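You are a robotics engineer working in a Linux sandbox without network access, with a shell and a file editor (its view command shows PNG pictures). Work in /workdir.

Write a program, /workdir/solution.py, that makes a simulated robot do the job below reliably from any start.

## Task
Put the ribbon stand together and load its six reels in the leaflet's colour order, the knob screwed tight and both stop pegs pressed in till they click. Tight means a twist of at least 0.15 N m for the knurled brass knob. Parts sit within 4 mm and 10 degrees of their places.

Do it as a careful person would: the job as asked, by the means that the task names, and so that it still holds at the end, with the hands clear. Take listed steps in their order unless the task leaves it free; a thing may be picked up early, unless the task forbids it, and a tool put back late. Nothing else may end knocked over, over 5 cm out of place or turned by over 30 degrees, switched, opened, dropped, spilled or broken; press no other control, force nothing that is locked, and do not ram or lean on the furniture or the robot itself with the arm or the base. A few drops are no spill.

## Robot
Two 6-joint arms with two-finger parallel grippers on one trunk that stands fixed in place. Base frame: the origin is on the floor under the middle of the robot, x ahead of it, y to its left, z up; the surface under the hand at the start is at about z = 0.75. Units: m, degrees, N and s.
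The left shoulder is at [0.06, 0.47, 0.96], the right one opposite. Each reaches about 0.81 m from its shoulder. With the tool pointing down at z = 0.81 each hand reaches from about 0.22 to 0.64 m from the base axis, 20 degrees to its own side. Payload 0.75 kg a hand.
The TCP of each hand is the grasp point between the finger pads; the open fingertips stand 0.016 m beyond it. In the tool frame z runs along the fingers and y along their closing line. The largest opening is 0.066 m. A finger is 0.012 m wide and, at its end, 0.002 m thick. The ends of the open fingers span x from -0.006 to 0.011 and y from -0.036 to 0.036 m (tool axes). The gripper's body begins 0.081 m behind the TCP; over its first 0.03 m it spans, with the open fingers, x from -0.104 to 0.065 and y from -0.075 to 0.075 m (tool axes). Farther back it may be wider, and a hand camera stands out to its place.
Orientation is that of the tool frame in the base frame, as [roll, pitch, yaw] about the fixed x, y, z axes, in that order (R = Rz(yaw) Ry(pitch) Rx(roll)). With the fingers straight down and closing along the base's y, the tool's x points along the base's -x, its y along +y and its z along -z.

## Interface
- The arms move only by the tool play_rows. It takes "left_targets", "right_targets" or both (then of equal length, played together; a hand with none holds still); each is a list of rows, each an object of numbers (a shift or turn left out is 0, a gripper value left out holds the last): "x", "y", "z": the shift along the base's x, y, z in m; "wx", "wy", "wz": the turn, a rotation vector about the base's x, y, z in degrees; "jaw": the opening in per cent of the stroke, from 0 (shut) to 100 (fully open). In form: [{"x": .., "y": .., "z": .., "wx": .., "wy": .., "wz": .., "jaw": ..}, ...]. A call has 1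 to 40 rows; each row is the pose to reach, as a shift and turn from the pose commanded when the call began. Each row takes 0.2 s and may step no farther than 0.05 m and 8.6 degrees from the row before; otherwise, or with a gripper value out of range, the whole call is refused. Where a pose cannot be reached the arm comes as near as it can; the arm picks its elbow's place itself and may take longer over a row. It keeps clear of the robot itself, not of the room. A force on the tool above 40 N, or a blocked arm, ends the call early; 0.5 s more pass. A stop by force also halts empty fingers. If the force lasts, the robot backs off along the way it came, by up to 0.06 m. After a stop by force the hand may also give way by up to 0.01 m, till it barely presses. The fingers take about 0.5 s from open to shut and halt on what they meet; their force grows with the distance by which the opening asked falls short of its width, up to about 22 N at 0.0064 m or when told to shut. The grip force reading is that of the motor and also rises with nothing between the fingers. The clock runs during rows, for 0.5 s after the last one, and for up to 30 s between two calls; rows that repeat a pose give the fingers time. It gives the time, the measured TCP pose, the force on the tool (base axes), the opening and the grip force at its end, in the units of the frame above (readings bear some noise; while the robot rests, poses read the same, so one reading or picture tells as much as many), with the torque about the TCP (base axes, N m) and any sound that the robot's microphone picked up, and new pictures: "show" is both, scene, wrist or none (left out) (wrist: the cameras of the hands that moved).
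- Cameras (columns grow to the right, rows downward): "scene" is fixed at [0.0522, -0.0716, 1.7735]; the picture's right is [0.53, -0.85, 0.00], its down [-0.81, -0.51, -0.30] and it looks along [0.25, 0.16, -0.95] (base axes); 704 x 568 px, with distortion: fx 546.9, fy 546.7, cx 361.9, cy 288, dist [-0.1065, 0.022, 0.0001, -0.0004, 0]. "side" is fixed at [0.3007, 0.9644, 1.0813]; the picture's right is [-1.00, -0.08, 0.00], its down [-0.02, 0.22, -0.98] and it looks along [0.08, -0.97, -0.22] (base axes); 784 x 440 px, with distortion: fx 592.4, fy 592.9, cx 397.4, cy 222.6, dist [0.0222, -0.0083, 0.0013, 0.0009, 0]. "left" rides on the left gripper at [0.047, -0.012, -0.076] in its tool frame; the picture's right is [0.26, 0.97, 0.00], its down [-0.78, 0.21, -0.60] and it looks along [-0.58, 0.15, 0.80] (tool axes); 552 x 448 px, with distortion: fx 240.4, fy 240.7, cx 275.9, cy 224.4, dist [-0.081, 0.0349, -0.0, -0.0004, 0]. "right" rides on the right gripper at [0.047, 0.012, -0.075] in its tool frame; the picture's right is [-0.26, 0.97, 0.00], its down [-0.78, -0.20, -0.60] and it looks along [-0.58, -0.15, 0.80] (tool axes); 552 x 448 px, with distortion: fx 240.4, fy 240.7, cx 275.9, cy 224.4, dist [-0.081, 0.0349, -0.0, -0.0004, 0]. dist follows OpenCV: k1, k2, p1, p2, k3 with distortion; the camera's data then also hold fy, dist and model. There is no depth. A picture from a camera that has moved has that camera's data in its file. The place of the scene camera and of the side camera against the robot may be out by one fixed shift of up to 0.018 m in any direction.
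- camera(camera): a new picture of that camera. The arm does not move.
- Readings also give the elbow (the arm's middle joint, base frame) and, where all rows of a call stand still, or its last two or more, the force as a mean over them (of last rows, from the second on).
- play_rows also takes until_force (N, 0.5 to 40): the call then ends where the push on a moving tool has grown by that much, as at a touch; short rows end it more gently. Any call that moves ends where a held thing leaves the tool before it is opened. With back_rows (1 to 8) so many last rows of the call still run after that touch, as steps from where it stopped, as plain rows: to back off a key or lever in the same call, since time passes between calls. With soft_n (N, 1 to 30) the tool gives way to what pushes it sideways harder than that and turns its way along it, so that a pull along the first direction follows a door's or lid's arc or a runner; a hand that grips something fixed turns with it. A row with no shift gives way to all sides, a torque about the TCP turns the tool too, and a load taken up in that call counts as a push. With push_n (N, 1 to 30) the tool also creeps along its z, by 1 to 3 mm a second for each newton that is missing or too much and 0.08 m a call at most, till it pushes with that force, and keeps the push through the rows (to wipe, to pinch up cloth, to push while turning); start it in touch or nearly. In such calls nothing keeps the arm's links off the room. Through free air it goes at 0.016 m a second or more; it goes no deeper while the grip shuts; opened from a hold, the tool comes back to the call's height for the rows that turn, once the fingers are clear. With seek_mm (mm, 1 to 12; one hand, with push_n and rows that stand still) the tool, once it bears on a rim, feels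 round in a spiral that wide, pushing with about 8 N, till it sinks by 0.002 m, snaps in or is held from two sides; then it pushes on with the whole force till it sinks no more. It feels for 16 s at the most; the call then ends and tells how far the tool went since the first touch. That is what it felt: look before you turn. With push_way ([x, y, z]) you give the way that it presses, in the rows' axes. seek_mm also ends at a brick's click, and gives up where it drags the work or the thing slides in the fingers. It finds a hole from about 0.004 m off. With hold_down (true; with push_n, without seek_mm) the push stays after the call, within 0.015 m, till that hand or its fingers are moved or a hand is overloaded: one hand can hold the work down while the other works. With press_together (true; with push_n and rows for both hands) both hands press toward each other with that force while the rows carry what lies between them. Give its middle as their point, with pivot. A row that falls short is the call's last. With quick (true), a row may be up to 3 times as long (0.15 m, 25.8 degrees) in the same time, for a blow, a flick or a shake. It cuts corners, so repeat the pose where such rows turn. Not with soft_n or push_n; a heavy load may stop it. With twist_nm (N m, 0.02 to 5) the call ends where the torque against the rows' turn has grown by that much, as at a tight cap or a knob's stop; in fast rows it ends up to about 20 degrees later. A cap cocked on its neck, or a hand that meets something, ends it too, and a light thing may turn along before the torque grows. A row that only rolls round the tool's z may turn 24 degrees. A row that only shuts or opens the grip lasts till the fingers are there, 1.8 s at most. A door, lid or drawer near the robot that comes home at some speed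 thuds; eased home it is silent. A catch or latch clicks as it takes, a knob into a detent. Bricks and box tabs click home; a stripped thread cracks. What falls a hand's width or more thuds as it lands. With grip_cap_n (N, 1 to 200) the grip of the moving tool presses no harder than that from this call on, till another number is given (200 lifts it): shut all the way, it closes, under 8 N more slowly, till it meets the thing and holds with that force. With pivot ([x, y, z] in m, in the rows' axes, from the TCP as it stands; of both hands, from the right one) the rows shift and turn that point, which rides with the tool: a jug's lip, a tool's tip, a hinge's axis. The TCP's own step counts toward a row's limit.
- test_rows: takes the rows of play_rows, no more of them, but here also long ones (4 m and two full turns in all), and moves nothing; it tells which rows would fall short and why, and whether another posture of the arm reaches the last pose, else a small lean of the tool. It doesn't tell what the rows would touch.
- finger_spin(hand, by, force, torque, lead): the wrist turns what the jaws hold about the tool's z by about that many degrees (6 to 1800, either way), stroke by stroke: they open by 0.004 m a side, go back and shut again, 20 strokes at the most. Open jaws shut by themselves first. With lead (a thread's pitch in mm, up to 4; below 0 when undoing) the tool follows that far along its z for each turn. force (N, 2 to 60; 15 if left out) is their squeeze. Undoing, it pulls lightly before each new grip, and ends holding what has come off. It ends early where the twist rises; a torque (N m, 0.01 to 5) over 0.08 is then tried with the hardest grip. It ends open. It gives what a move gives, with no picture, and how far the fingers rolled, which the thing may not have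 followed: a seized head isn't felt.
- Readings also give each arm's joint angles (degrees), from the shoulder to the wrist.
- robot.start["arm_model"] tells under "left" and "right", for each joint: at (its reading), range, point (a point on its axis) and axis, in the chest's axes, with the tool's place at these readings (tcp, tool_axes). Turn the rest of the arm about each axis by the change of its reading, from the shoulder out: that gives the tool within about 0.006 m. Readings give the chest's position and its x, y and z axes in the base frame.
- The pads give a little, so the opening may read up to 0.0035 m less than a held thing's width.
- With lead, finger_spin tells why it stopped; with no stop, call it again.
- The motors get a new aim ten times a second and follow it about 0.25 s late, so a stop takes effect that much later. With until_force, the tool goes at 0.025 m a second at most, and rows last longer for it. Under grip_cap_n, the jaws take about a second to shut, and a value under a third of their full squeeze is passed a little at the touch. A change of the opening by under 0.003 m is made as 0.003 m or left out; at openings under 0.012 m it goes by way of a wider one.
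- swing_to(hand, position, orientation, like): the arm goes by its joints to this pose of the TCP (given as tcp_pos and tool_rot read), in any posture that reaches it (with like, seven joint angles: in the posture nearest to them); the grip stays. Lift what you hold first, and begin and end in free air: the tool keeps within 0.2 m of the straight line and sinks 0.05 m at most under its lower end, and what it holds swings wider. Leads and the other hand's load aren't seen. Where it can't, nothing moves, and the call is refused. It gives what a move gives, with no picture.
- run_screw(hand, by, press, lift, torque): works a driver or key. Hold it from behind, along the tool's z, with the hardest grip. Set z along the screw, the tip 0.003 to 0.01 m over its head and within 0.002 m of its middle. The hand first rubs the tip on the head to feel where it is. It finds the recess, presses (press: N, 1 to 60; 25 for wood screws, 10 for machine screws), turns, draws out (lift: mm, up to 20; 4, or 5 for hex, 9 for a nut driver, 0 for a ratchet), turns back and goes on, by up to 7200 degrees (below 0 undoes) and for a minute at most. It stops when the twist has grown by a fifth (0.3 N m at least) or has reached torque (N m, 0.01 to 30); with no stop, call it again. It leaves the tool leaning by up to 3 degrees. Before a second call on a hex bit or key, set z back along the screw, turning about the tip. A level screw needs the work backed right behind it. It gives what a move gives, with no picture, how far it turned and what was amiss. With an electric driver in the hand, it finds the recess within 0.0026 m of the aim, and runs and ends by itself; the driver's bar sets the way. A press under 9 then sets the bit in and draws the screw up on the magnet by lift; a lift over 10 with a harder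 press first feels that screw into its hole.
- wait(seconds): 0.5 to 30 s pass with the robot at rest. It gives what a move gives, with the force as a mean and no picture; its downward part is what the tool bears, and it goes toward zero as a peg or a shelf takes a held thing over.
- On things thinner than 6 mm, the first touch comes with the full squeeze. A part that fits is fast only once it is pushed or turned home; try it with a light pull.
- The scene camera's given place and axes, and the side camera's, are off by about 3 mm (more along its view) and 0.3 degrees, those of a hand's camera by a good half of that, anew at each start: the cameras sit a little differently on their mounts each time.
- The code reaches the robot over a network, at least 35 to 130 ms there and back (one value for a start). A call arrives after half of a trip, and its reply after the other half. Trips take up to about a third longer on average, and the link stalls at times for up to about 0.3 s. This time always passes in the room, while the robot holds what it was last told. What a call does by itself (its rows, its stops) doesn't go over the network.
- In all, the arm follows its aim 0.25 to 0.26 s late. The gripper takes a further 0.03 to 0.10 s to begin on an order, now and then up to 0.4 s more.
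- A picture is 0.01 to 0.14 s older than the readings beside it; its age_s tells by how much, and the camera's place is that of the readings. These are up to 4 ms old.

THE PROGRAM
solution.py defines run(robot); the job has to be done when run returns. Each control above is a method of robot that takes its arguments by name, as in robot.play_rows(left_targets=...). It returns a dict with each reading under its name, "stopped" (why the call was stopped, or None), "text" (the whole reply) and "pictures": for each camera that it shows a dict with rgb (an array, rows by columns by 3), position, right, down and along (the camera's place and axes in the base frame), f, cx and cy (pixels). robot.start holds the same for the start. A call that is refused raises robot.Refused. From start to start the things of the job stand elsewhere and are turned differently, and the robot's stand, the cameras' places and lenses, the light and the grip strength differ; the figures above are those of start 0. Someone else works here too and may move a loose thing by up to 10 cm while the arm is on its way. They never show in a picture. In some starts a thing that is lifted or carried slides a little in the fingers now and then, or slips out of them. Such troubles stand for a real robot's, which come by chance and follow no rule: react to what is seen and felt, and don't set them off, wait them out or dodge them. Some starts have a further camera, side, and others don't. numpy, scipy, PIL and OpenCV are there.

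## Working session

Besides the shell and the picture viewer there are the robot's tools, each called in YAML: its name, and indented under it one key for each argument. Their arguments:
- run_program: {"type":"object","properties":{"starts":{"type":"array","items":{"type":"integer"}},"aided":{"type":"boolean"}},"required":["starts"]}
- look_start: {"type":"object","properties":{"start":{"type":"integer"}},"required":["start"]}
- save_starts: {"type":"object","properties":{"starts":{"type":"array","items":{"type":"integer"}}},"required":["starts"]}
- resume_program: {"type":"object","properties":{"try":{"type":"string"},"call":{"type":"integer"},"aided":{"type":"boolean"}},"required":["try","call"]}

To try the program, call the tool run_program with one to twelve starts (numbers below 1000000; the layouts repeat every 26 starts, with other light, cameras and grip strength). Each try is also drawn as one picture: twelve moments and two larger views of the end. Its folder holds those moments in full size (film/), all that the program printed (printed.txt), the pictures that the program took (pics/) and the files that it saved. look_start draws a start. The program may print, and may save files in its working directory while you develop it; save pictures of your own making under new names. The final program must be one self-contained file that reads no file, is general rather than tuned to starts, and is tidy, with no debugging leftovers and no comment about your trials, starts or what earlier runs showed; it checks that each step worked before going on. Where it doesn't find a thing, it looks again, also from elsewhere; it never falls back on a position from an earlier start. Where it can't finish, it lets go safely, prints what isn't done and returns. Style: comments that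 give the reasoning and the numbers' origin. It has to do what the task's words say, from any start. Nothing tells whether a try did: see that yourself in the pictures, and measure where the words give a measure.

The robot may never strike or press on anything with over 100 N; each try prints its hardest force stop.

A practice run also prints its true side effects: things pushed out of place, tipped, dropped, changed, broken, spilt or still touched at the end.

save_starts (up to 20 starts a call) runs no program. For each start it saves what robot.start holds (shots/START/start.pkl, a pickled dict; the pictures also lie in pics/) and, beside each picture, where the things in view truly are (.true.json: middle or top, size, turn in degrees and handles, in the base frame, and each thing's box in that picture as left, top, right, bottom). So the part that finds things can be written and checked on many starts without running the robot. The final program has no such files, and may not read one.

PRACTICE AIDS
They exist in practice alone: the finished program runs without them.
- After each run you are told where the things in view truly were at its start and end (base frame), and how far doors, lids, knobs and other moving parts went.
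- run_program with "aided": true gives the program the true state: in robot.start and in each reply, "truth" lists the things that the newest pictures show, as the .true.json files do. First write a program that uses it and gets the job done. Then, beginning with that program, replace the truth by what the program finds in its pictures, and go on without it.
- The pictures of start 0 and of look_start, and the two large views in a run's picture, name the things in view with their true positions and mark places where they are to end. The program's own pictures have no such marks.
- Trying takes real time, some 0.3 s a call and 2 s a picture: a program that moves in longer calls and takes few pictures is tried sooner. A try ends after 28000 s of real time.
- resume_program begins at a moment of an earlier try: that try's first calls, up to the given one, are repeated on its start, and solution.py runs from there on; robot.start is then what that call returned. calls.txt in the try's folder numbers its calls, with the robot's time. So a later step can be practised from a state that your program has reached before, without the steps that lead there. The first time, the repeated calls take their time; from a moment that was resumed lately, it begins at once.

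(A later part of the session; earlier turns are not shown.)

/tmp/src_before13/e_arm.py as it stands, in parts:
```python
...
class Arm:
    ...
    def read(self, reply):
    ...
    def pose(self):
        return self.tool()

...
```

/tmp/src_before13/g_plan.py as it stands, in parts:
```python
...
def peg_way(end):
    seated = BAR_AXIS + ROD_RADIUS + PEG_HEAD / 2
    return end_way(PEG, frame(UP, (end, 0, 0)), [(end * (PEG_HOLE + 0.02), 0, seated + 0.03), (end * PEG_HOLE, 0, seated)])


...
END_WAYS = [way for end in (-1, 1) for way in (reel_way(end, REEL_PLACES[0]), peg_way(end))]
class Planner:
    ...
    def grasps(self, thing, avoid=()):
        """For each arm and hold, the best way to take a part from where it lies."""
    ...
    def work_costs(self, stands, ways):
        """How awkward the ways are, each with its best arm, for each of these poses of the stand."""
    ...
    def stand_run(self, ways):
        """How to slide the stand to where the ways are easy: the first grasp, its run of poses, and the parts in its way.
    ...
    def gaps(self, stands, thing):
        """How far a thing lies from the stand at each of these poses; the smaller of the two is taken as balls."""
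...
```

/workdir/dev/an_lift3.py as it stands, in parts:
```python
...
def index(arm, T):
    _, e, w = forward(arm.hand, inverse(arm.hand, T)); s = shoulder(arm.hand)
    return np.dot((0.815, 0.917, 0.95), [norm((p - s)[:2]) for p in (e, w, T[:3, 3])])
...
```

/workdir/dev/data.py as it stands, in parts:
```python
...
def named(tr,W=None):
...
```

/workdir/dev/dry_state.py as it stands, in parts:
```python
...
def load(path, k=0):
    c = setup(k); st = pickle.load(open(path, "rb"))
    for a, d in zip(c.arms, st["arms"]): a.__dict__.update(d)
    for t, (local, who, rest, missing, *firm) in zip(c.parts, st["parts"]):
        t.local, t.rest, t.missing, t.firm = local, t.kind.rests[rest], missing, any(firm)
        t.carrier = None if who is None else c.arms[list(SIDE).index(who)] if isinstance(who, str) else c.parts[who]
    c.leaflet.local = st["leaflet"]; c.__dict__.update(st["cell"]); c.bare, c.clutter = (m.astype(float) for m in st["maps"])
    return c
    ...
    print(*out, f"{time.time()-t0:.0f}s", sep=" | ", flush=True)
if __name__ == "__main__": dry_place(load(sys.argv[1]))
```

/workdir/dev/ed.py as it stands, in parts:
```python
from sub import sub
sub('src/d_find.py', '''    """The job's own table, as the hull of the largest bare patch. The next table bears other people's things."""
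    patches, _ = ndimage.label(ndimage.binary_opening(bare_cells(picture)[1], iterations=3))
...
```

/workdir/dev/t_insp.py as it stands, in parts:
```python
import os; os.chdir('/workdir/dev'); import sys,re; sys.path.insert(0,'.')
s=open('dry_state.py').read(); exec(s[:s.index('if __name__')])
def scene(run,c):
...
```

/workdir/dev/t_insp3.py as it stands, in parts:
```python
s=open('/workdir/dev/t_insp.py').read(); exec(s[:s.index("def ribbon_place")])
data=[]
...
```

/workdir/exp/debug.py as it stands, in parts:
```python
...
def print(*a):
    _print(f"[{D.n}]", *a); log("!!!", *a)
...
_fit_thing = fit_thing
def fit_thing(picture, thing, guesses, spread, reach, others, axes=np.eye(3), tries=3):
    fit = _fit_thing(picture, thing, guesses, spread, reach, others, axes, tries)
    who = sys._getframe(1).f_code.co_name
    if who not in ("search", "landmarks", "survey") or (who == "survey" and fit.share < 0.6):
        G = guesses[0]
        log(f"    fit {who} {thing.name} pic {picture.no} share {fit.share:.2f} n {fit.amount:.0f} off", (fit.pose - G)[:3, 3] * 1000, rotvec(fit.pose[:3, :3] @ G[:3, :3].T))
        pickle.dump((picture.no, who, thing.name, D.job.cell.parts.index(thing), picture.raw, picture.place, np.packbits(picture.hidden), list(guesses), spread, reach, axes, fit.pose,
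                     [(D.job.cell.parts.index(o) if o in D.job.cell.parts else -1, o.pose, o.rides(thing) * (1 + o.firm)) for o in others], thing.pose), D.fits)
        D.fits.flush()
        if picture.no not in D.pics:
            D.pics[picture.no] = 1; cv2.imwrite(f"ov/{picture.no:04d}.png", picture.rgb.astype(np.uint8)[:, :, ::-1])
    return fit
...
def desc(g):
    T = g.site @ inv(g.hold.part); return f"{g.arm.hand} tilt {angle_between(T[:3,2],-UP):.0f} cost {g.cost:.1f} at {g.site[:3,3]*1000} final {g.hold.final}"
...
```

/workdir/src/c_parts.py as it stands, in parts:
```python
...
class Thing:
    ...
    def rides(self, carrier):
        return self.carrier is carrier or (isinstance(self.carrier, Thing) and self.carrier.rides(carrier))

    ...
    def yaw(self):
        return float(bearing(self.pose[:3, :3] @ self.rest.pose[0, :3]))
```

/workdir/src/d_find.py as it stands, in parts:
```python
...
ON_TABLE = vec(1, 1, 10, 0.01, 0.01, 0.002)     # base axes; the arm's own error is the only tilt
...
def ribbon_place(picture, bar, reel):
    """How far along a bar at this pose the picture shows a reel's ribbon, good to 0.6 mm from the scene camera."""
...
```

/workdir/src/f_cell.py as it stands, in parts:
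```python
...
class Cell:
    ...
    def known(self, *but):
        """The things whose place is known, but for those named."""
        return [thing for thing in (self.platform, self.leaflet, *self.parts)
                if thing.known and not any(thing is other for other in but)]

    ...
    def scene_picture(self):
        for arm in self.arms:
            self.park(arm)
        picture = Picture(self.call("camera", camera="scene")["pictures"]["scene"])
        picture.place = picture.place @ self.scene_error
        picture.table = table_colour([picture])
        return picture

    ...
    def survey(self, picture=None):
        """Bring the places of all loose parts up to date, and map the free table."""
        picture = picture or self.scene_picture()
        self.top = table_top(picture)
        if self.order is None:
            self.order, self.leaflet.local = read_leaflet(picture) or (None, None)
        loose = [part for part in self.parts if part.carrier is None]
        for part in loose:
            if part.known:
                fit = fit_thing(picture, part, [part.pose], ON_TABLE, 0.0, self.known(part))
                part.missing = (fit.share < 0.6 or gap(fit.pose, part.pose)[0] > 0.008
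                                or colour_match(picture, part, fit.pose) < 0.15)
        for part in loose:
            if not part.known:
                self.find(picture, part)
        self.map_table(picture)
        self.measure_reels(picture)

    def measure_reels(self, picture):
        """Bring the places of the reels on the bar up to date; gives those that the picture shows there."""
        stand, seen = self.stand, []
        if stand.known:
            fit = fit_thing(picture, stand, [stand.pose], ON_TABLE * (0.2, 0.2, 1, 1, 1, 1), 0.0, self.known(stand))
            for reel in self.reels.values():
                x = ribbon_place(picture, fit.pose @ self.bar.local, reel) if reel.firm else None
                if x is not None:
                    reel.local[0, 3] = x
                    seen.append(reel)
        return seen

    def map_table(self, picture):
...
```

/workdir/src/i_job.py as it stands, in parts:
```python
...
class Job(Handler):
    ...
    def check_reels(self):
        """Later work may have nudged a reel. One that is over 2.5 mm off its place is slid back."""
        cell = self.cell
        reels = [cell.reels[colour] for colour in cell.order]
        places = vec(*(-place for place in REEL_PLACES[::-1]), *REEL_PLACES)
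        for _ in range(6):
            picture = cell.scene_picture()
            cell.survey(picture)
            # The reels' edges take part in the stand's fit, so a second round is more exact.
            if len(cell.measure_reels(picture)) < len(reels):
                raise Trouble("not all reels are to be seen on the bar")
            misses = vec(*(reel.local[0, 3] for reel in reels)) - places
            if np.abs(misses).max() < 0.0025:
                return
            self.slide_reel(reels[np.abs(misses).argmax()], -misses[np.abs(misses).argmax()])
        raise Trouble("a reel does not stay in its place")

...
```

```bash
cd /workdir; python3 - <<'EOF'
import sys; sys.path.insert(0,'/workdir/dev'); from sub import sub
sub('src/d_find.py','''def fit_thing(picture, thing, guesses, spread, reach, others, axes=np.eye(3), tries=3):
    """The best fit from several guesses. What it carries goes with each guess; what is `firm` there is fitted with it."""
    firm = [other for other in others if other.rides(thing) and other.firm]
''','''def fit_thing(picture, thing, guesses, spread, reach, others, axes=np.eye(3), tries=3, but=()):
    """The best fit from several guesses.

    What the thing carries goes with each guess; what is `firm` there is fitted with it, `but` for those named.
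    """
    firm = [other for other in others if other.rides(thing) and other.firm and other not in but]
''')
sub('src/f_cell.py','''        """Bring the places of all loose parts up to date, and map the free table."""
''','''        """Bring the places of all parts up to date, and map the free table; gives the reels seen on the bar."""
''')
sub('src/f_cell.py','''        self.map_table(picture)
        self.measure_reels(picture)

    def measure_reels(self, picture):
        """Bring the places of the reels on the bar up to date; gives those that the picture shows there."""
        stand, seen = self.stand, []
        if stand.known:
            fit = fit_thing(picture, stand, [stand.pose], ON_TABLE * (0.2, 0.2, 1, 1, 1, 1), 0.0, self.known(stand))
            for reel in self.reels.values():
                x = ribbon_place(picture, fit.pose @ self.bar.local, reel) if reel.firm else None
                if x is not None:
                    reel.local[0, 3] = x
                    seen.append(reel)
        return seen
''','''        self.map_table(picture)
        return self.measure_reels(picture)

    def measure_reels(self, picture):
        """The reels' own edges stay out of the stand's fit, or an error in their places would keep itself up."""
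        stand, reels, seen = self.stand, [reel for reel in self.reels.values() if reel.firm], []
        if reels and stand.known:
            fit = fit_thing(picture, stand, [stand.pose], ON_TABLE, 0.0, self.known(stand), but=reels)
            for reel in reels:
                x = ribbon_place(picture, fit.pose @ self.bar.local, reel)
                if x is not None:
                    reel.local[0, 3] = x
                    seen.append(reel)
        return seen
''')
sub('src/i_job.py','''            picture = cell.scene_picture()
            cell.survey(picture)
            # The reels' edges take part in the stand's fit, so a second round is more exact.
            if len(cell.measure_reels(picture)) < len(reels):
''','''            if len(cell.survey()) < len(reels):
''')
sub('exp/debug.py','''def fit_thing(picture, thing, guesses, spread, reach, others, axes=np.eye(3), tries=3):
    fit = _fit_thing(picture, thing, guesses, spread, reach, others, axes, tries)''','''def fit_thing(picture, thing, guesses, spread, reach, others, axes=np.eye(3), tries=3, but=()):
    fit = _fit_thing(picture, thing, guesses, spread, reach, others, axes, tries, but)''')
EOF
cat src/g_plan.py src/h_hand.py
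```

```text
# ---------------------------------------------------------------------------
# Planning: which hand takes a part how, where it is handed over, and where the stand must stand.
# ---------------------------------------------------------------------------
STANDOFF = 0.07         # a hand looks at a part from this far back along its fingers
LIFT = 0.05             # and lifts it this far, over the other parts
PEEK = 0.022            # a held part hides the stud, so the hand looks past it from either side
RELAY_COST = 2.5        # putting a part down and taking it again, on the scale of Arm.strain

# A way holds a part's poses (stand axes) as it goes on, once for each turn that the part is free to make.
Way = namedtuple("Way", "kind poses costs")
Grasp = namedtuple("Grasp", "cost arm site hold")


def stud_way(kind, turns, height):
    """Down over the stud, for a part of that height."""
    top = STUD_TOP + height / 2
    run = pose(None, [(0, 0, top + 0.03), (0, PEEK, top + 0.012), (0, -PEEK, top + 0.012), (0, 0, SEAT + 0.024)])
    return Way(kind, pose(rot_z(vec(*turns)))[:, None] @ run, np.zeros(len(turns)))


def end_way(kind, turn, points):
    """At an end of the bar, turned as `turn` says or up to 30 degrees off that about the part's axis."""
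    spins = vec(0, 15, -15, 30, -30)
    return Way(kind, pose((turn @ rot_z(spins))[:, None], points), np.abs(spins) / 15)


def reel_way(end, place):
    return end_way(REEL, frame((end, 0, 0), -UP), [(end * x, 0, BAR_AXIS) for x in (0.16, place + 0.015)])


def peg_way(end):
    seated = BAR_AXIS + ROD_RADIUS + PEG_HEAD / 2
    return end_way(PEG, frame(UP, (end, 0, 0)), [(end * (PEG_HOLE + 0.02), 0, seated + 0.03), (end * PEG_HOLE, 0, seated)])


BAR_WAY = stud_way(BAR, (0, 180), HUB_HEIGHT)
KNOB_WAY = stud_way(KNOB, range(0, 360, 45), KNOB_HEIGHT)
END_WAYS = [way for end in (-1, 1) for way in (reel_way(end, REEL_PLACES[0]), peg_way(end))]


class Planner:
    def __init__(self, cell):
        self.cell = cell
        self.failures = Counter()       # a grasp or a move that has failed gives way to the next best
        self.hemmed_in = []             # parts that no hand gets at till the stand has made room

    def way_costs(self, arm, way, part, stands, obstacles):
        """The cost of each turn of a way, for a part that lies so in the hand, at one stand pose or many."""
        return arm.strain(stands[..., None, None, :, :] @ way.poses @ inv(part), way.kind.opening, obstacles) + way.costs

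    def best_turn(self, arm, way, part):
        """The cost and the end pose of the best turn of a way, with the stand where it is."""
        costs = self.way_costs(arm, way, part, self.cell.stand.pose, self.cell.obstacles(*self.assembly()))
        return costs.min(), way.poses[costs.argmin(), -1]

    def assembly(self):
        stand = self.cell.stand
        return [part for part in self.cell.parts if part is stand or part.rides(stand)]

    def grasp_costs(self, arm, thing, sites, hold, obstacles):
        """The cost of taking a part up from each site (or rolling it over), or of putting it down there."""
        tools = sites @ inv(hold.part)
        run = [tools @ pose(None, (0, 0, -back)) for back in (0.0, STANDOFF / 2, STANDOFF)] + [shifted(tools, LIFT * UP)]
        run += [sites @ step @ inv(hold.part) for step in thing.rest.roll if hold.final]
        return arm.strain(np.stack(run, -3), hold.opening or thing.kind.opening, obstacles)

    def grasps(self, thing, avoid=()):
        """For each arm and hold, the best way to take a part from where it lies."""
        sites = np.array([turned(thing.pose, rot_z(spin)) for spin in thing.rest.spins])
        obstacles, found = self.cell.obstacles(thing, also=avoid), []
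        for arm, hold in product(self.cell.arms, thing.rest.holds):
            costs = self.grasp_costs(arm, thing, sites, hold, obstacles) + hold.cost
            costs += 0.7 * self.failures[thing, arm, id(hold)]
            if np.isfinite(costs.min()):
                found.append(Grasp(costs.min(), arm, sites[costs.argmin()], hold))
        return sorted(found, key=lambda grasp: grasp.cost)

    def best_few(self, grasps, count=4):
        return [grasp for arm in self.cell.arms for grasp in [g for g in grasps if g.arm is arm][:count]]

    def onward(self, rest, way):
        """The holds from a rest that lead onto the stand (or roll the part over), as grasps with no site."""
        grasps = [Grasp(hold.cost + (0.0 if rest.roll else self.best_turn(arm, way, hold.part)[0]), arm, None, hold)
                  for arm, hold in product(self.cell.arms, rest.holds) if hold.final]
        return sorted((grasp for grasp in grasps if np.isfinite(grasp.cost)), key=lambda grasp: grasp.cost)

    def site_costs(self, thing, sites, things):
        """What it costs to lay a part at each site: it needs bare table, and room among the things."""
        balls = thing.shape.balls
        centres = moved_balls(sites, balls)
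        bare = (self.cell.bare[cell_of(centres)] - balls[:, 3]).min(-1)
        room = Obstacles(things, None).clearance(centres, balls[:, 3]).min(-1)
        # A peg may roll, so the edge of the table is kept at a distance.
        return np.where((bare > 0.012) & (room > 0.012), 2 * np.maximum(1 - bare / 0.05, 0) + (1 - room / 0.05), np.inf)

    def lay_down(self, thing, grasps, onward=None, avoid=(), run=()):
        """The best of the grasps and a site to lay the part at, from which one of `onward` takes it up again.

        The site leaves room for the things to `avoid`, and for the stand to slide through the poses of `run`.
        """
        rest = thing.rest
        x, y = np.mgrid[0.24:0.66:0.025, -0.45:0.6:0.025].reshape(2, -1, 1)
        sites = rest.at(x, y, vec(*ALL_ROUND))
        costs = self.site_costs(thing, sites, [*self.cell.known(thing), *avoid, *(Thing("room", STAND, place=T) for T in run)])
        free = np.isfinite(costs).any(1)
        sites, costs = sites[free], costs[free] + np.linalg.norm(sites[free][..., :3, 3] - thing.pose[:3, 3], axis=-1)
        obstacles = Obstacles([other for other in self.cell.known(thing) if not other.rides(thing)] + list(avoid),
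                              self.cell.clutter)
        if onward is not None:
            taking = np.min([np.full(costs.shape, np.inf)] + [
                self.grasp_costs(grasp.arm, thing, sites, grasp.hold, obstacles) + grasp.cost
                for grasp in self.best_few(onward, 3)], axis=0)
            costs = costs + np.min([np.roll(taking, -spin // 15, 1) for spin in rest.spins], axis=0)
        sites, costs = sites[np.isfinite(costs)], costs[np.isfinite(costs)]
        best = (np.inf, None, None)
        for grasp in self.best_few(grasps) if len(sites) else ():
            total = costs + grasp.cost + self.grasp_costs(grasp.arm, thing, sites, grasp.hold, obstacles)
            best = min(best, (total.min(), grasp, sites[total.argmin()]), key=lambda entry: entry[0])
        return best

    def fetch(self, thing, way):
        """The grasp to begin with, and the site to lay the part at if that grasp doesn't lead onto the stand."""
        grasps, onward = self.grasps(thing), self.onward(thing.rest, way)
        best = min([(grasp.cost + next_.cost - grasp.hold.cost, grasp, None) for grasp, next_ in product(grasps, onward)
                    if grasp.arm is next_.arm and grasp.hold is next_.hold] + [(np.inf, None, None)],
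                   key=lambda entry: entry[0])
        if best[0] > RELAY_COST + 1.0:
            cost, grasp, site = self.lay_down(thing, grasps, onward)
            best = min(best, (cost + RELAY_COST, grasp, site), key=lambda entry: entry[0])
        return best

    def work_costs(self, stands, ways):
        """How awkward the ways are, each with its best arm, for each of these poses of the stand."""
        obstacles = Obstacles([self.cell.leaflet, self.cell.platform], self.cell.clutter)
        costs = sum((25.0 * (self.gaps(stands, part) < 0.05) for part in self.hemmed_in), np.zeros(len(stands)))
        for way in ways:
            able = np.isfinite(costs)
            part = way.kind.rests[0].holds[0].part
            costs[able] += np.min([self.way_costs(arm, way, part, stands[able], obstacles).min(-1)
                                   for arm in self.cell.arms], axis=0)
        return costs

    def stand_run(self, ways):
        """How to slide the stand to where the ways are easy: the first grasp, its run of poses, and the parts in its way.

        It is the cheapest path over a grid of the stand's poses, with one layer for standing free and one for each grasp.
        """
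        cell, stand = self.cell, self.cell.stand
        loose = cell.loose()
        fixed = [thing for thing in cell.known(*loose, *self.assembly()) if thing.carrier is None]
        sites, tightness, here, (froms, tos, lengths) = self.stand_grid(fixed)
        count, obstacles = len(sites), Obstacles(fixed, cell.clutter)
        gaps = np.array([self.gaps(sites, part) for part in loose]).reshape(-1, count)
        # A part is in the way where the stand comes within 12 mm of it, or nearer than it is already.
        hit = gaps < np.minimum(0.012, gaps[:, [here]] - 0.001)
        asides = np.array([RELAY_COST + 10 * self.failures[part] if self.grasps(part) else 1000.0 for part in loose])
        lengths = lengths + tightness[tos] + asides @ (hit[:, tos] & ~hit[:, froms])
        grasps, edges = [Grasp(0.0, arm, stand.pose, hold) for arm, hold in product(cell.arms, stand.rest.holds)], []
        first = {(grasp.arm, id(grasp.hold)): grasp.cost for grasp in self.grasps(stand)}
        for layer, grasp in enumerate(grasps, 1):
            strains = self.grasp_costs(grasp.arm, stand, sites, grasp.hold, obstacles)
            taking = strains + grasp.hold.cost
            taking[here] = first.get((grasp.arm, id(grasp.hold)), np.inf)
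            # The wrist can't roll on from one end of its range to the other.
            q = grasp.arm.margins(sites @ inv(grasp.hold.part))[0][:, 3::2]
            sliding = np.where(np.abs(q[froms] - q[tos]).max(1) < 90, lengths + 0.02 * (strains[froms] + strains[tos]), np.inf)
            free, held = np.arange(count), layer * count + np.arange(count)
            for edge in ((free, held, taking + RELAY_COST), (held, free, strains + 0.01), (held[froms], held[tos], sliding)):
                edges.append(np.array(edge)[:, np.isfinite(edge[2])])
        rows, columns, weights = np.hstack(edges)
        graph = csr_matrix((weights, (rows.astype(int), columns.astype(int))), ((len(grasps) + 1) * count,) * 2)
        costs, previous = dijkstra(graph, indices=here, return_predecessors=True, limit=500.0)
        # A part that ends close to the stand is harder to take.
        costs = costs[:count] + self.site_costs(stand, sites, fixed) + 1.5 * (~hit * np.maximum(1 - gaps / 0.05, 0)).sum(0)
        able = np.isfinite(costs)
        work = self.work_costs(sites[able], ways)
        costs[able] += np.where(work < self.work_costs(sites[[here]], ways) - 1.0, 1.5 * work, np.inf)
        if not np.isfinite(costs.min()):
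            return None, None, []
        path = [costs.argmin()]
        while path[0] != here:
            path.insert(0, previous[path[0]])
        run = np.array(list(takewhile(lambda node: node >= count, path[1:]))) % count
        return grasps[path[1] // count - 1], sites[run], [part for part, near in zip(loose, hit) if near[run].any()]

    def stand_grid(self, fixed):
        """Poses of the stand, 15 mm and 15 degrees apart, on bare table and clear of the fixed things.

        Gives them, a cost for each that is in a tight spot, the number of the present one, and the steps between them.
        """
        stand, balls = self.cell.stand, self.cell.stand.shape.balls
        steps = np.mgrid[-20:21, -20:21, -8:9].reshape(3, -1).T
        sites = stand.rest.at(*(vec(*stand.pose[:2, 3], stand.yaw()) + steps * (0.015, 0.015, 15)).T)
        here = len(steps) // 2
        bare = (self.cell.bare[cell_of(moved_balls(sites, balls))] - balls[:, 3]).min(-1)
        able = (bare > min(0.0, bare[here]) - 0.005) & (np.hypot(*steps.T[:2]) < 20.5)
        room = np.full(len(steps), -np.inf)
        room[able] = np.min([self.gaps(sites[able], thing) for thing in fixed], axis=0)
        able = room > min(0.005, room[here] - 0.002)
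        numbers = np.pad(np.where(able, np.cumsum(able) - 1, -1).reshape(41, 41, 17), 1, constant_values=-1)
        links = []
        for step in steps[np.abs(steps).max(1) == 1]:
            tos = numbers[tuple((steps[able] + step + (21, 21, 9)).T)]
            # A metre of sliding costs 4, a quarter turn 1.
            links.append((np.flatnonzero(tos >= 0), tos[tos >= 0], np.full((tos >= 0).sum(), norm(step * (0.06, 0.06, 1 / 6)))))
        return sites[able], 1.5 * np.maximum(1 - room[able] / 0.015, 0), able[:here].sum(), map(np.concatenate, zip(*links))

    def gaps(self, stands, thing):
        """How far a thing lies from the stand at each of these poses; the smaller of the two is taken as balls."""
        stand = self.cell.stand
        if thing.kind.rests[0] is None:
            shape, balls, poses = thing.shape, stand.shape.balls, inv(thing.pose) @ stands
        else:
            shape, balls, poses = stand.shape, thing.shape.balls, inv(stands) @ thing.pose
        return (shape.distance(moved_balls(poses, balls)) - balls[:, 3]).min(-1)


# ---------------------------------------------------------------------------
# Handling: taking parts up, laying them down, and moving the stand.
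# ---------------------------------------------------------------------------
class Handler:
    def __init__(self, cell):
        self.cell, self.planner = cell, Planner(cell)

    def grip(self, part, grasp):
        """Come in along the fingers, looking twice on the way, and grip the part."""
        cell, arm, held = self.cell, grasp.arm, grasp.hold.part
        middle = apply(inv(held), GRIP) * (part.kind is BAR, 0, 1)      # the part's middle between the pads

        def tool(back):
            return part.pose @ inv(held) @ pose(None, (0, 0, -back))

        def cost(site):
            return self.planner.grasp_costs(arm, part, site[None], grasp.hold, cell.obstacles(part))[0]

        part.put(grasp.site)
        self.planner.failures[part, arm, id(grasp.hold)] += 1
        cell.move(arm, tool(STANDOFF), grasp.hold.opening or part.kind.opening)
        arm.way_out = arm.pose
        for back, reach in ((0.03, 0.02), (0.0, 0.004)):
            cell.watch(arm.look(), part, reach, middle)
            # Following a part that lies a few degrees otherwise swings the wide gripper by centimetres.
            if np.greater(gap(part.pose, grasp.site), (0.004, 3.0)).any() and cost(part.pose) > cost(grasp.site) + 1.5:
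                raise Moved(f"the {part.name} does not lie as planned")
            arm.settle(tool(back), way=arm.pose[:3, 2], within=0.001, tries=3)
            if gap(arm.pose, tool(back))[0] > 0.005:
                raise Trouble(f"the {arm.hand} hand does not get to the {part.name}")
        arm.set_jaw(0.0, 4)
        # The pads centre the part and square it; about their closing line it stays as it lay.
        lay = inv(arm.pose) @ part.pose
        shift = (apply(lay, middle) - apply(held, middle)) * (1, 0, 1)
        turn = rot_y(rotvec(lay[:3, :3] @ held[:3, :3].T)[1])
        part.put(arm.pose @ turned(shifted(held, shift), turn, middle), arm)
        part.askew = False
        cell.check_grip(arm)
        self.planner.failures[part, arm, id(grasp.hold)] -= 1

    def pick(self, part, grasp):
        arm = grasp.arm
        self.grip(part, grasp)
        # A part that has rolled under the platform is drawn out first.
        under = PLATFORM_EDGE + 0.003 - (moved_balls(part.pose, part.shape.balls)[:, 0] - part.shape.balls[:, 3]).min()
        if under > 0:
            arm.glide(shifted(arm.pose, (under, 0, 0)), 0.004)
        arm.way_out = shifted(arm.pose, LIFT * UP)
        arm.withdraw()
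        self.cell.measure_hold(arm, arm.look())

    def roll_over(self, part, grasp):
        """Turn a part that lies wrongly past its edge, and let it tip onto its next face."""
        arm, rests = grasp.arm, part.kind.rests
        self.grip(part, grasp)
        for T in part.pose @ np.array(part.rest.roll) @ inv(part.local):
            arm.glide(T, 0.004)
        arm.relax()
        level = grasp.site[2, 3] - part.rest.pose[2, 3]
        part.rest = rests[rests.index(part.rest) - 1]
        part.put(part.levelled(shifted(part.pose, (level + part.rest.pose[2, 3] - part.pose[2, 3]) * UP)))
        self.let_go(arm, arm.width + 0.011, arm.pose @ pose(None, (0, 0, -STANDOFF)))

    def slide_stand(self, grasp, run):
        """At long reach the shoulder can't lift the stand, so it slides. Aiming 12 mm high takes off most of its weight."""
        arm, stand = grasp.arm, self.cell.stand
        self.grip(stand, grasp)
        tools = run @ inv(stand.rest.at(*stand.pose[:2, 3], stand.yaw())) @ arm.pose
        try:
            legs = [arm.line(shifted(A, 0.012 * UP), shifted(B, 0.012 * UP), 0.008) for A, B in zip(tools, tools[1:])]
            if not all(legs):
                self.planner.failures[stand, arm, id(grasp.hold)] += 5
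                raise Trouble(f"the {arm.hand} arm can't slide the stand that way")
            arm.follow(sum(legs, []))
            arm.glide(tools[-1])
        finally:
            arm.relax()
            stand.put(stand.rest.at(*stand.pose[:2, 3], stand.yaw()))
            self.let_go(arm, STAND.opening, arm.pose @ pose(None, (0, 0, -STANDOFF)))

    def put_down(self, arm, site):
        """Lower the held part at a site till the table bears it, and let go."""
        cell, part = self.cell, self.cell.held(arm)

        def tool(up):
            T = site @ inv(part.local)
            tips = np.vstack([apply(T, on_finger(FINGER_BLADE, sign, arm.width)) for sign in (-1, 1)])
            return shifted(T, (up + max(0.0, TABLE + 0.002 - tips[:, 2].min())) * UP)

        cell.move(arm, tool(LIFT))
        cell.measure_hold(arm, arm.look())
        arm.way_out = arm.pose
        arm.glide(tool(0.01), rest=0)
        # The table's height is known to some 1.5 mm, and the soft arm takes up that much.
        arm.glide(tool(-0.0015), 0.003)
        arm.relax()
        part.put(part.levelled(shifted(part.pose, (site[2, 3] - part.pose[2, 3]) * UP)))
        self.let_go(arm, arm.width + 0.014, arm.pose @ pose(None, (0, 0, -STANDOFF)))

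    def let_go(self, arm, opening, way_out):
        arm.way_out = way_out
        arm.set_jaw(opening)
        arm.withdraw()

    def set_down(self, arm, onward=None):
        """Find a site for the held part, as it lies in the fingers now, and put it there."""
        part = self.cell.held(arm)
        for held, next_ in product((part.local, part.rest.holds[0].part), (onward, None)):
            _, _, site = self.planner.lay_down(part, [Grasp(0.0, arm, None, Hold(held))], next_)
            if site is not None:
                part.put(arm.pose @ held, arm)
                return self.put_down(arm, site)
        raise Trouble(f"there is no room for the {part.name}")

    def lay_aside(self, part, avoid, run=()):
        """Move a part off the stand's run, to where it can still be taken when something stands as `avoid` says."""
        _, grasp, site = self.planner.lay_down(part, self.planner.grasps(part), None, avoid, run)
        if grasp is None:
            self.planner.failures[part] += 1
            raise Trouble(f"the {part.name} can't be moved out of the way")
        self.pick(part, grasp)
        self.put_down(grasp.arm, site)
        self.cell.survey()

    def fetch(self, part, way):
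        """Get the part into a hand so that it can go its way; gives the arm and the turn that suits the way best.

        No hand reaches all of the table and both ends of the bar, so the part may be handed over by way of the table.
        """
        cell, planner = self.cell, self.planner
        for _ in range(9):
            if part.carrier is None:
                cell.require(part)
                _, grasp, site = planner.fetch(part, way)
                if grasp is None:
                    self.free(part)
                    continue
                try:
                    (self.roll_over if part.rest.roll and site is None else self.pick)(part, grasp)
                except Moved:
                    if part.missing:
                        raise
                    # The hand has seen how it lies now.
                    grasp.arm.withdraw()
                    continue
                if site is not None:
                    self.put_down(grasp.arm, site)
                if part.carrier is None:
                    cell.survey()
                    continue
            arm = part.carrier
            cost, end = planner.best_turn(arm, way, part.local)
            suits = any(hold.final and hold.near(part.local) for hold in part.rest.holds)
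            if np.isfinite(cost) and suits and not part.askew and not part.rest.roll:
                return arm, end[:3, :3]
            self.set_down(arm, planner.onward(part.rest, way))
            cell.survey()
        raise Trouble(f"no hand gets a good hold of the {part.name}")

    def free(self, part):
        """Clear away the nearest neighbour of a part that no hand can get at, or have the stand make room."""
        room = Thing("room", Kind(Shape().rod(2, (0, 0, 0), 0.02, 0.07, "card")), place=pose(None, part.pose[:3, 3]))
        near = [(other.shape.distance(apply(inv(other.pose), part.pose[:3, 3])), other)
                for other in self.cell.loose() if other is not part and self.planner.grasps(other)]
        distance, other = min(near, key=lambda entry: entry[0], default=(np.inf, None))
        if self.planner.gaps(self.cell.stand.pose, part) < min(distance, 0.05) and part not in self.planner.hemmed_in:
            self.planner.hemmed_in.append(part)
            raise Trouble(f"the stand hems in the {part.name}")
        if distance > 0.1:
            raise Trouble(f"no hand can get at the {part.name}")
        self.lay_aside(other, [room])

    def place_stand(self, ways, bearable):
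        """Slide the stand to where the ways are easy, if they cost more than `bearable` where it is."""
        cell, planner, stand = self.cell, self.planner, self.cell.stand
        for _ in range(12):
            cell.require(stand)
            cost = planner.work_costs(stand.pose[None], ways)[0]
            if cost <= bearable:
                return
            grasp, run, in_way = planner.stand_run(ways)
            if grasp is None:
                break
            if in_way:
                self.lay_aside(in_way[0], [Thing("room", LOADED, place=run[-1])], run[1:])
            else:
                self.slide_stand(grasp, run)
                planner.hemmed_in.clear()
                cell.survey()
        if not np.isfinite(cost):
            raise Trouble("the stand can't be brought within reach of both hands")

    def clear_round_stand(self):
        """Move the parts that would be hard to get at once the stand is loaded."""
        room = [Thing("room", LOADED, place=self.cell.stand.pose)]
        for part in self.cell.loose():
            now, later = (min([grasp.cost for grasp in self.planner.grasps(part, avoid)] + [np.inf]) for avoid in ((), room))
            if later > now + RELAY_COST:
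                self.lay_aside(part, room)
```

```bash
cd /workdir; grep -v "fit watch\|fit measure\|travel\|settle\|jaw\|pressed\|push" runs/055_start250/log.txt | tail -60 | cut -c1-200; ls runs/055_start250/ov/state* | tail -12
```

```text
 724 1193.5   sight red reel [159.4  -5.2 123. ] z[57.3 -0.8  0.2] x[  0.2   0.2 -57.3] TRUE [160.   -3.3 123. ] y88 t90
 726 1195.5   sight red reel [133.8  -0.2 124.3] z[57.3 -0.2  0.3] x[  0.3   0.2 -57.3] TRUE [133.8   1.3 123. ] y88 t90
 738 1206.2   felt False [118.8   0.   -5.2] F [10.8  0.3 -3.3] 
 740 1209.0   sight red reel [ 93.1  -0.8 124.3] z[57.3 -0.1  0.4] x[  0.4  -0.1 -57.3] TRUE [ 92.4   0.  122. ] y86 t90
 745 1214.9     fit seen_on_stand red reel pic 745 share 0.89 n 144 off [0.6 1.3 1.6] [ 0.1 -0.   0.1]
 745 1214.9   on stand red reel [ 94.1  -0.8 124.1] yaw -0.5 TRUE [ 92.2   1.  122. ] y90 t90
 747 1217.3     fit seen_on_stand red reel pic 747 share 0.89 n 95 off [ 0.2 -1.4  1.3] [-0.   0.   0.6]
 747 1217.3   on stand red reel [ 85.7  -0.9 123.8] yaw -179.1 TRUE [ 84.2   0.6 122. ] y156 t90
 749 1219.0     fit seen_on_stand red reel pic 749 share 0.89 n 94 off [ 0.4 -0.5  1.1] [-0.   0.   0.8]
 749 1219.0   on stand red reel [ 81.1  -0.9 123.6] yaw -178.9 TRUE [ 80.2  -0.1 122. ] y170 t90
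 750 1221.3 === STEP first stop peg cpu 124
 752 1225.8 survey []
 752 1225.8 PICK stop peg right tilt 28 cost 0.8 at [332.   95.4 756.4] final True
 769 1250.3   held stop peg 0.0115 [ 1.3 -0.3 -1.9] [ 0.  -0.2  0. ]
 770 1253.0 !!! FORCED SLIP stop peg [346.  84. 934.] rel stand [-57. 108. 184.]
 771 1254.6   >> play_rows ['heard: thud']
 773 1256.4 !!!   lies [-20.4  69.5   7. ] y-49 t90 [-117.1  111.4    7. ] y172 t90
 774 1257.4 !!! first stop peg: the arm was stopped: the held thing left the tool
 774 1257.4 === STEP first stop peg cpu 127
 777 1264.5     fit survey stop peg pic 777 share 0.32 n 5 off [1.9 2.6 0. ] [-0.  -0.  -0.6]
 777 1264.5     find stop peg True [394.8 109.7 756.4] 0 pic 777
 777 1264.5     find stop peg True [338.4  24.6 756.4] 0 pic 777
 777 1264.5 survey []
 777 1264.5 PICK stop peg left tilt 20 cost 3.2 at [338.4  24.6 756.4] final False
 792 1290.3   held stop peg 0.026 [-0.2 -0.  -0.6] [ 0.   0.3 -0. ]
 792 1290.3 PUT stop peg [265.   25.  756.5] 0
 802 1308.8 survey []
 802 1308.8 PICK stop peg right tilt 20 cost 0.1 at [265.7  23.8 756.5] final True
 817 1329.2   held stop peg 0.0118 [ 1.5 -0.4 -1.6] [-0. -0. -0.]
 821 1342.9   sight stop peg [-132.6    2.7  164.8] z[ 0.2  0.1 57.3] x[-57.3   0.1   0.2] TRUE [-20.4  69.5   7. ] y-49 t90 [-126.3    2.1  154. ] y-169 t1
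 825 1346.5   sight stop peg [-97.7   0.9 148.5] z[ 0.1  0.2 57.3] x[-57.3   0.4   0.1] TRUE [-20.4  69.5   7. ] y-49 t90 [-97.5   0.1 144. ] y-169 t1
 835 1355.8   felt True [-108.8   -0.7   -0.3] F [-10.4  -6.1   4.9] 
 842 1362.2   felt True [-103.7   -0.3   -2.2] F [-12.1  -9.4   5.7] 
 848 1367.3   >> swing_to ['heard: snap']
 849 1368.2   home True 
 851 1371.5 === STEP second stop peg cpu 136
 854 1379.2 survey []
 854 1379.2 PICK stop peg left tilt 34 cost 3.8 at [394.8 109.7 756.4] final False
 858 1392.5 !!! second stop peg: the stand hems in the stop peg
 858 1392.5 === STEP second stop peg cpu 141
 861 1401.6 survey []
 861 1401.6 !!! second stop peg: no hand can get at the stop peg
 861 1401.6 === STEP second stop peg cpu 149
 862 1401.6 survey []
 862 1401.6 !!! second stop peg: no hand can get at the stop peg
 862 1401.6 === STEP second stop peg cpu 158
 863 1401.6 survey []
 863 1401.6 !!! second stop peg: no hand can get at the stop peg
 863 1401.6 === STEP second stop peg cpu 166
 864 1401.6 survey []
 864 1401.6 !!! second stop peg: no hand can get at the stop peg
 864 1401.6 === STEP second stop peg cpu 174
 865 1401.6 survey []
 865 1401.6 !!! second stop peg: no hand can get at the stop peg
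 865 1401.6 === STEP second stop peg cpu 183
 866 1401.6 survey []
 866 1401.6 !!! second stop peg: no hand can get at the stop peg
 866 1401.6 !!! gave up at: second stop peg
 866 1401.6 !!! Not done: second stop peg, checking the reels' places
 866 1401.6 END [np.float64(-79.2), np.float64(-54.7), np.float64(-28.4), np.float64(28.4), np.float64(53.8), np.float64(80.1)] [array([ -20.4,   69.5, -116. ]), array([-103.6,    0. ,    8. ])] [  0.
runs/055_start250/ov/state_0559.pkl
runs/055_start250/ov/state_0633.pkl
runs/055_start250/ov/state_0705.pkl
runs/055_start250/ov/state_0750.pkl
runs/055_start250/ov/state_0774.pkl
runs/055_start250/ov/state_0851.pkl
runs/055_start250/ov/state_0858.pkl
runs/055_start250/ov/state_0861.pkl
runs/055_start250/ov/state_0862.pkl
runs/055_start250/ov/state_0863.pkl
runs/055_start250/ov/state_0864.pkl
runs/055_start250/ov/state_0865.pkl
```

```bash
cd /workdir/dev; cat > a_tmp.py <<'EOF'
s=open('dry_state.py').read(); exec(s[:s.index('if __name__')])
c=load('/workdir/runs/055_start250/ov/state_0858.pkl'); p=Planner(c); peg=[g for g in c.pegs if g.carrier is None][0]
print('stand',c.stand.pose[:3,3],c.stand.yaw(),'peg',peg.pose[:3,3],peg.yaw(), p.gaps(c.stand.pose,peg))
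print([ (g.arm.hand,round(g.cost,1)) for g in p.grasps(peg)][:10])
p.hemmed_in.append(peg)
for ways in ([peg_way(1)],END_WAYS):
    print('work',p.work_costs(c.stand.pose[None],ways))
    g,run,inw=p.stand_run(ways); print(g and desc(g), run is not None and (len(run),run[-1,:3,3]), [t.name for t in inw])
print([(g.arm.hand,round(g.cost,1)) for g in p.grasps(c.stand)])
EOF
python3 a_tmp.py; grep -n "class Obstacles" -A45 ../src/e_arm.py; grep -n "def strain" -A25 ../src/e_arm.py
```

```text
stand [0.47 0.12 0.75] 79.4369688591906 peg [0.4  0.11 0.76] -60.04058976855658 0.003666171263145896
[]
work [25.13]
None False []
work [26.1]
None False []
[]
12:class Obstacles:
13-    """Things to keep clear of, and a map of how far each cell of the table lies from unknown clutter."""
14-
15-    def __init__(self, things, clutter):
16-        self.bodies, self.clutter = [(thing.shape, thing.pose) for thing in things], clutter
17-
18-    def clearance(self, centres, radii):
19-        """The room round each ball, counted up to 5 cm."""
20-        points, radii = centres.reshape(-1, 3), np.broadcast_to(radii, centres.shape[:-1]).ravel()
21-        room = np.full(len(points), 0.05)
22-        for shape, T in self.bodies:
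23-            near = np.flatnonzero(np.linalg.norm(points - T[:3, 3], axis=1) < shape.size + 0.05 + radii)
24-            room[near] = np.minimum(room[near], shape.distance(apply(inv(T), points[near])) - radii[near])
25-        return room.reshape(centres.shape[:-1])
26-
27-    def crowding(self, centres, radii):
28-        """How deep each ball is in the clutter, if that is 5 cm high."""
29-        above = np.maximum(centres[..., 2] - TABLE - 0.05, 0)
30-        return np.maximum(radii + 0.005 - np.hypot(self.clutter[cell_of(centres)], above), 0)
31-
32-
33-# The robot's own platform juts out 2 cm above the table's near edge.
34-PLATFORM_EDGE = 0.181
35-PLATFORM = Kind(Shape().box((-0.2, -0.6, 0.77), (PLATFORM_EDGE, 0.6, 0.836), "steel", edges=False))
36-
37-FINGER_BALLS = np.array([(0.004, 0.002, 0.012, 0.004), (0.004, 0.003, 0.003, 0.007), (0.003, 0.006, -0.011, 0.011),
38-                         (0.009, 0.012, -0.028, 0.011), (-0.006, 0.012, -0.028, 0.011),
39-                         (0.016, 0.014, -0.052, 0.017), (-0.008, 0.014, -0.052, 0.017), (0.0, 0.014, -0.072, 0.02)])
40-
41-
42-def gripper_balls(hand, width):
43-    """Fingers, rail, body, wrist, the small camera (+x) and the big bracket (-x), in tool axes."""
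44-    fingers = [np.column_stack([on_finger(FINGER_BALLS[:, :3], sign, width), FINGER_BALLS[:, 3]]) for sign in (-1, 1)]
45-    lens = -0.012 * SIDE[hand]
46-    body = [(0.0, y, -0.098, 0.021) for y in (-0.057, -0.028, 0.0, 0.028, 0.057)] + [
47-        (-0.005, -0.02, -0.125, 0.033), (-0.005, 0.02, -0.125, 0.033), (-0.005, 0, -0.16, 0.036), (0, 0, -0.2, 0.045),
48-        (0.052, lens, -0.082, 0.015), (0.033, lens, -0.088, 0.009), (-0.045, 0, -0.135, 0.018),
49-        (-0.087, -0.009, -0.116, 0.02), (-0.087, 0.009, -0.116, 0.02), (-0.07, 0, -0.135, 0.024)]
50-    return np.vstack(fingers + [body])
51-
52-
53-def moved_balls(T, balls):
54-    """The centres of balls carried by one pose or many."""
55-    return balls[:, :3] @ np.swapaxes(T[..., :3, :3], -1, -2) + T[..., None, :3, 3]
56-
57-
126:    def strain(self, runs, width, obstacles):
127-        """How awkward each run of tool poses is, from 0 up; infinite where it can't be done.
128-
129-        A joint within 25 degrees of its end costs up to 2, and so does a gap of under 15 mm.
130-        """
131-        q, margins = self.margins(runs)
132-        # The last 10 degrees of the elbow give only 5 mm of reach; they are kept for corrections.
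133-        margins = margins.min(-2) - (0, 0, 10, 0, 3, 0)
134-        cost = 2 * (np.maximum(1 - margins / 25, 0) ** 2).sum(-1) + 0.3 * ((q[..., 3::2] / (120, 180)) ** 2).sum(-1).max(-1)
135-        cost[(margins.min(-1) < 4) | (np.ptp(q, axis=-2).max(-1) > 90)] = np.inf
136-        able = np.isfinite(cost)
137-        centres, radii = self.balls(q[able], width)
138-        over_table = (centres[..., 2] - radii - TABLE)[..., 2 * len(FINGER_BALLS):]
139-        room = np.minimum(obstacles.clearance(centres, radii).min((1, 2)), over_table.min((1, 2)))
140-        room = np.minimum(room, self.off_platform(q[able], width).min(1))
141-        cost[able] += np.where(room > 0.001, 2 * np.maximum(1 - room / 0.015, 0) ** 2, np.inf)
142-        cost[able] += 300 * obstacles.crowding(centres, radii).max((1, 2))
143-        return cost
144-
145-    def band(self, q):
146-        """Command minus reading (degrees) at which each joint starts to turn down and up.
147-
148-        The joints are springs with dry friction. At the shoulder, sag and friction grow
149-        with how far out the elbow and the wrist are; the figures are from small test moves.
150-        """
151-        _, elbow, wrist = forward(self.hand, q)
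```

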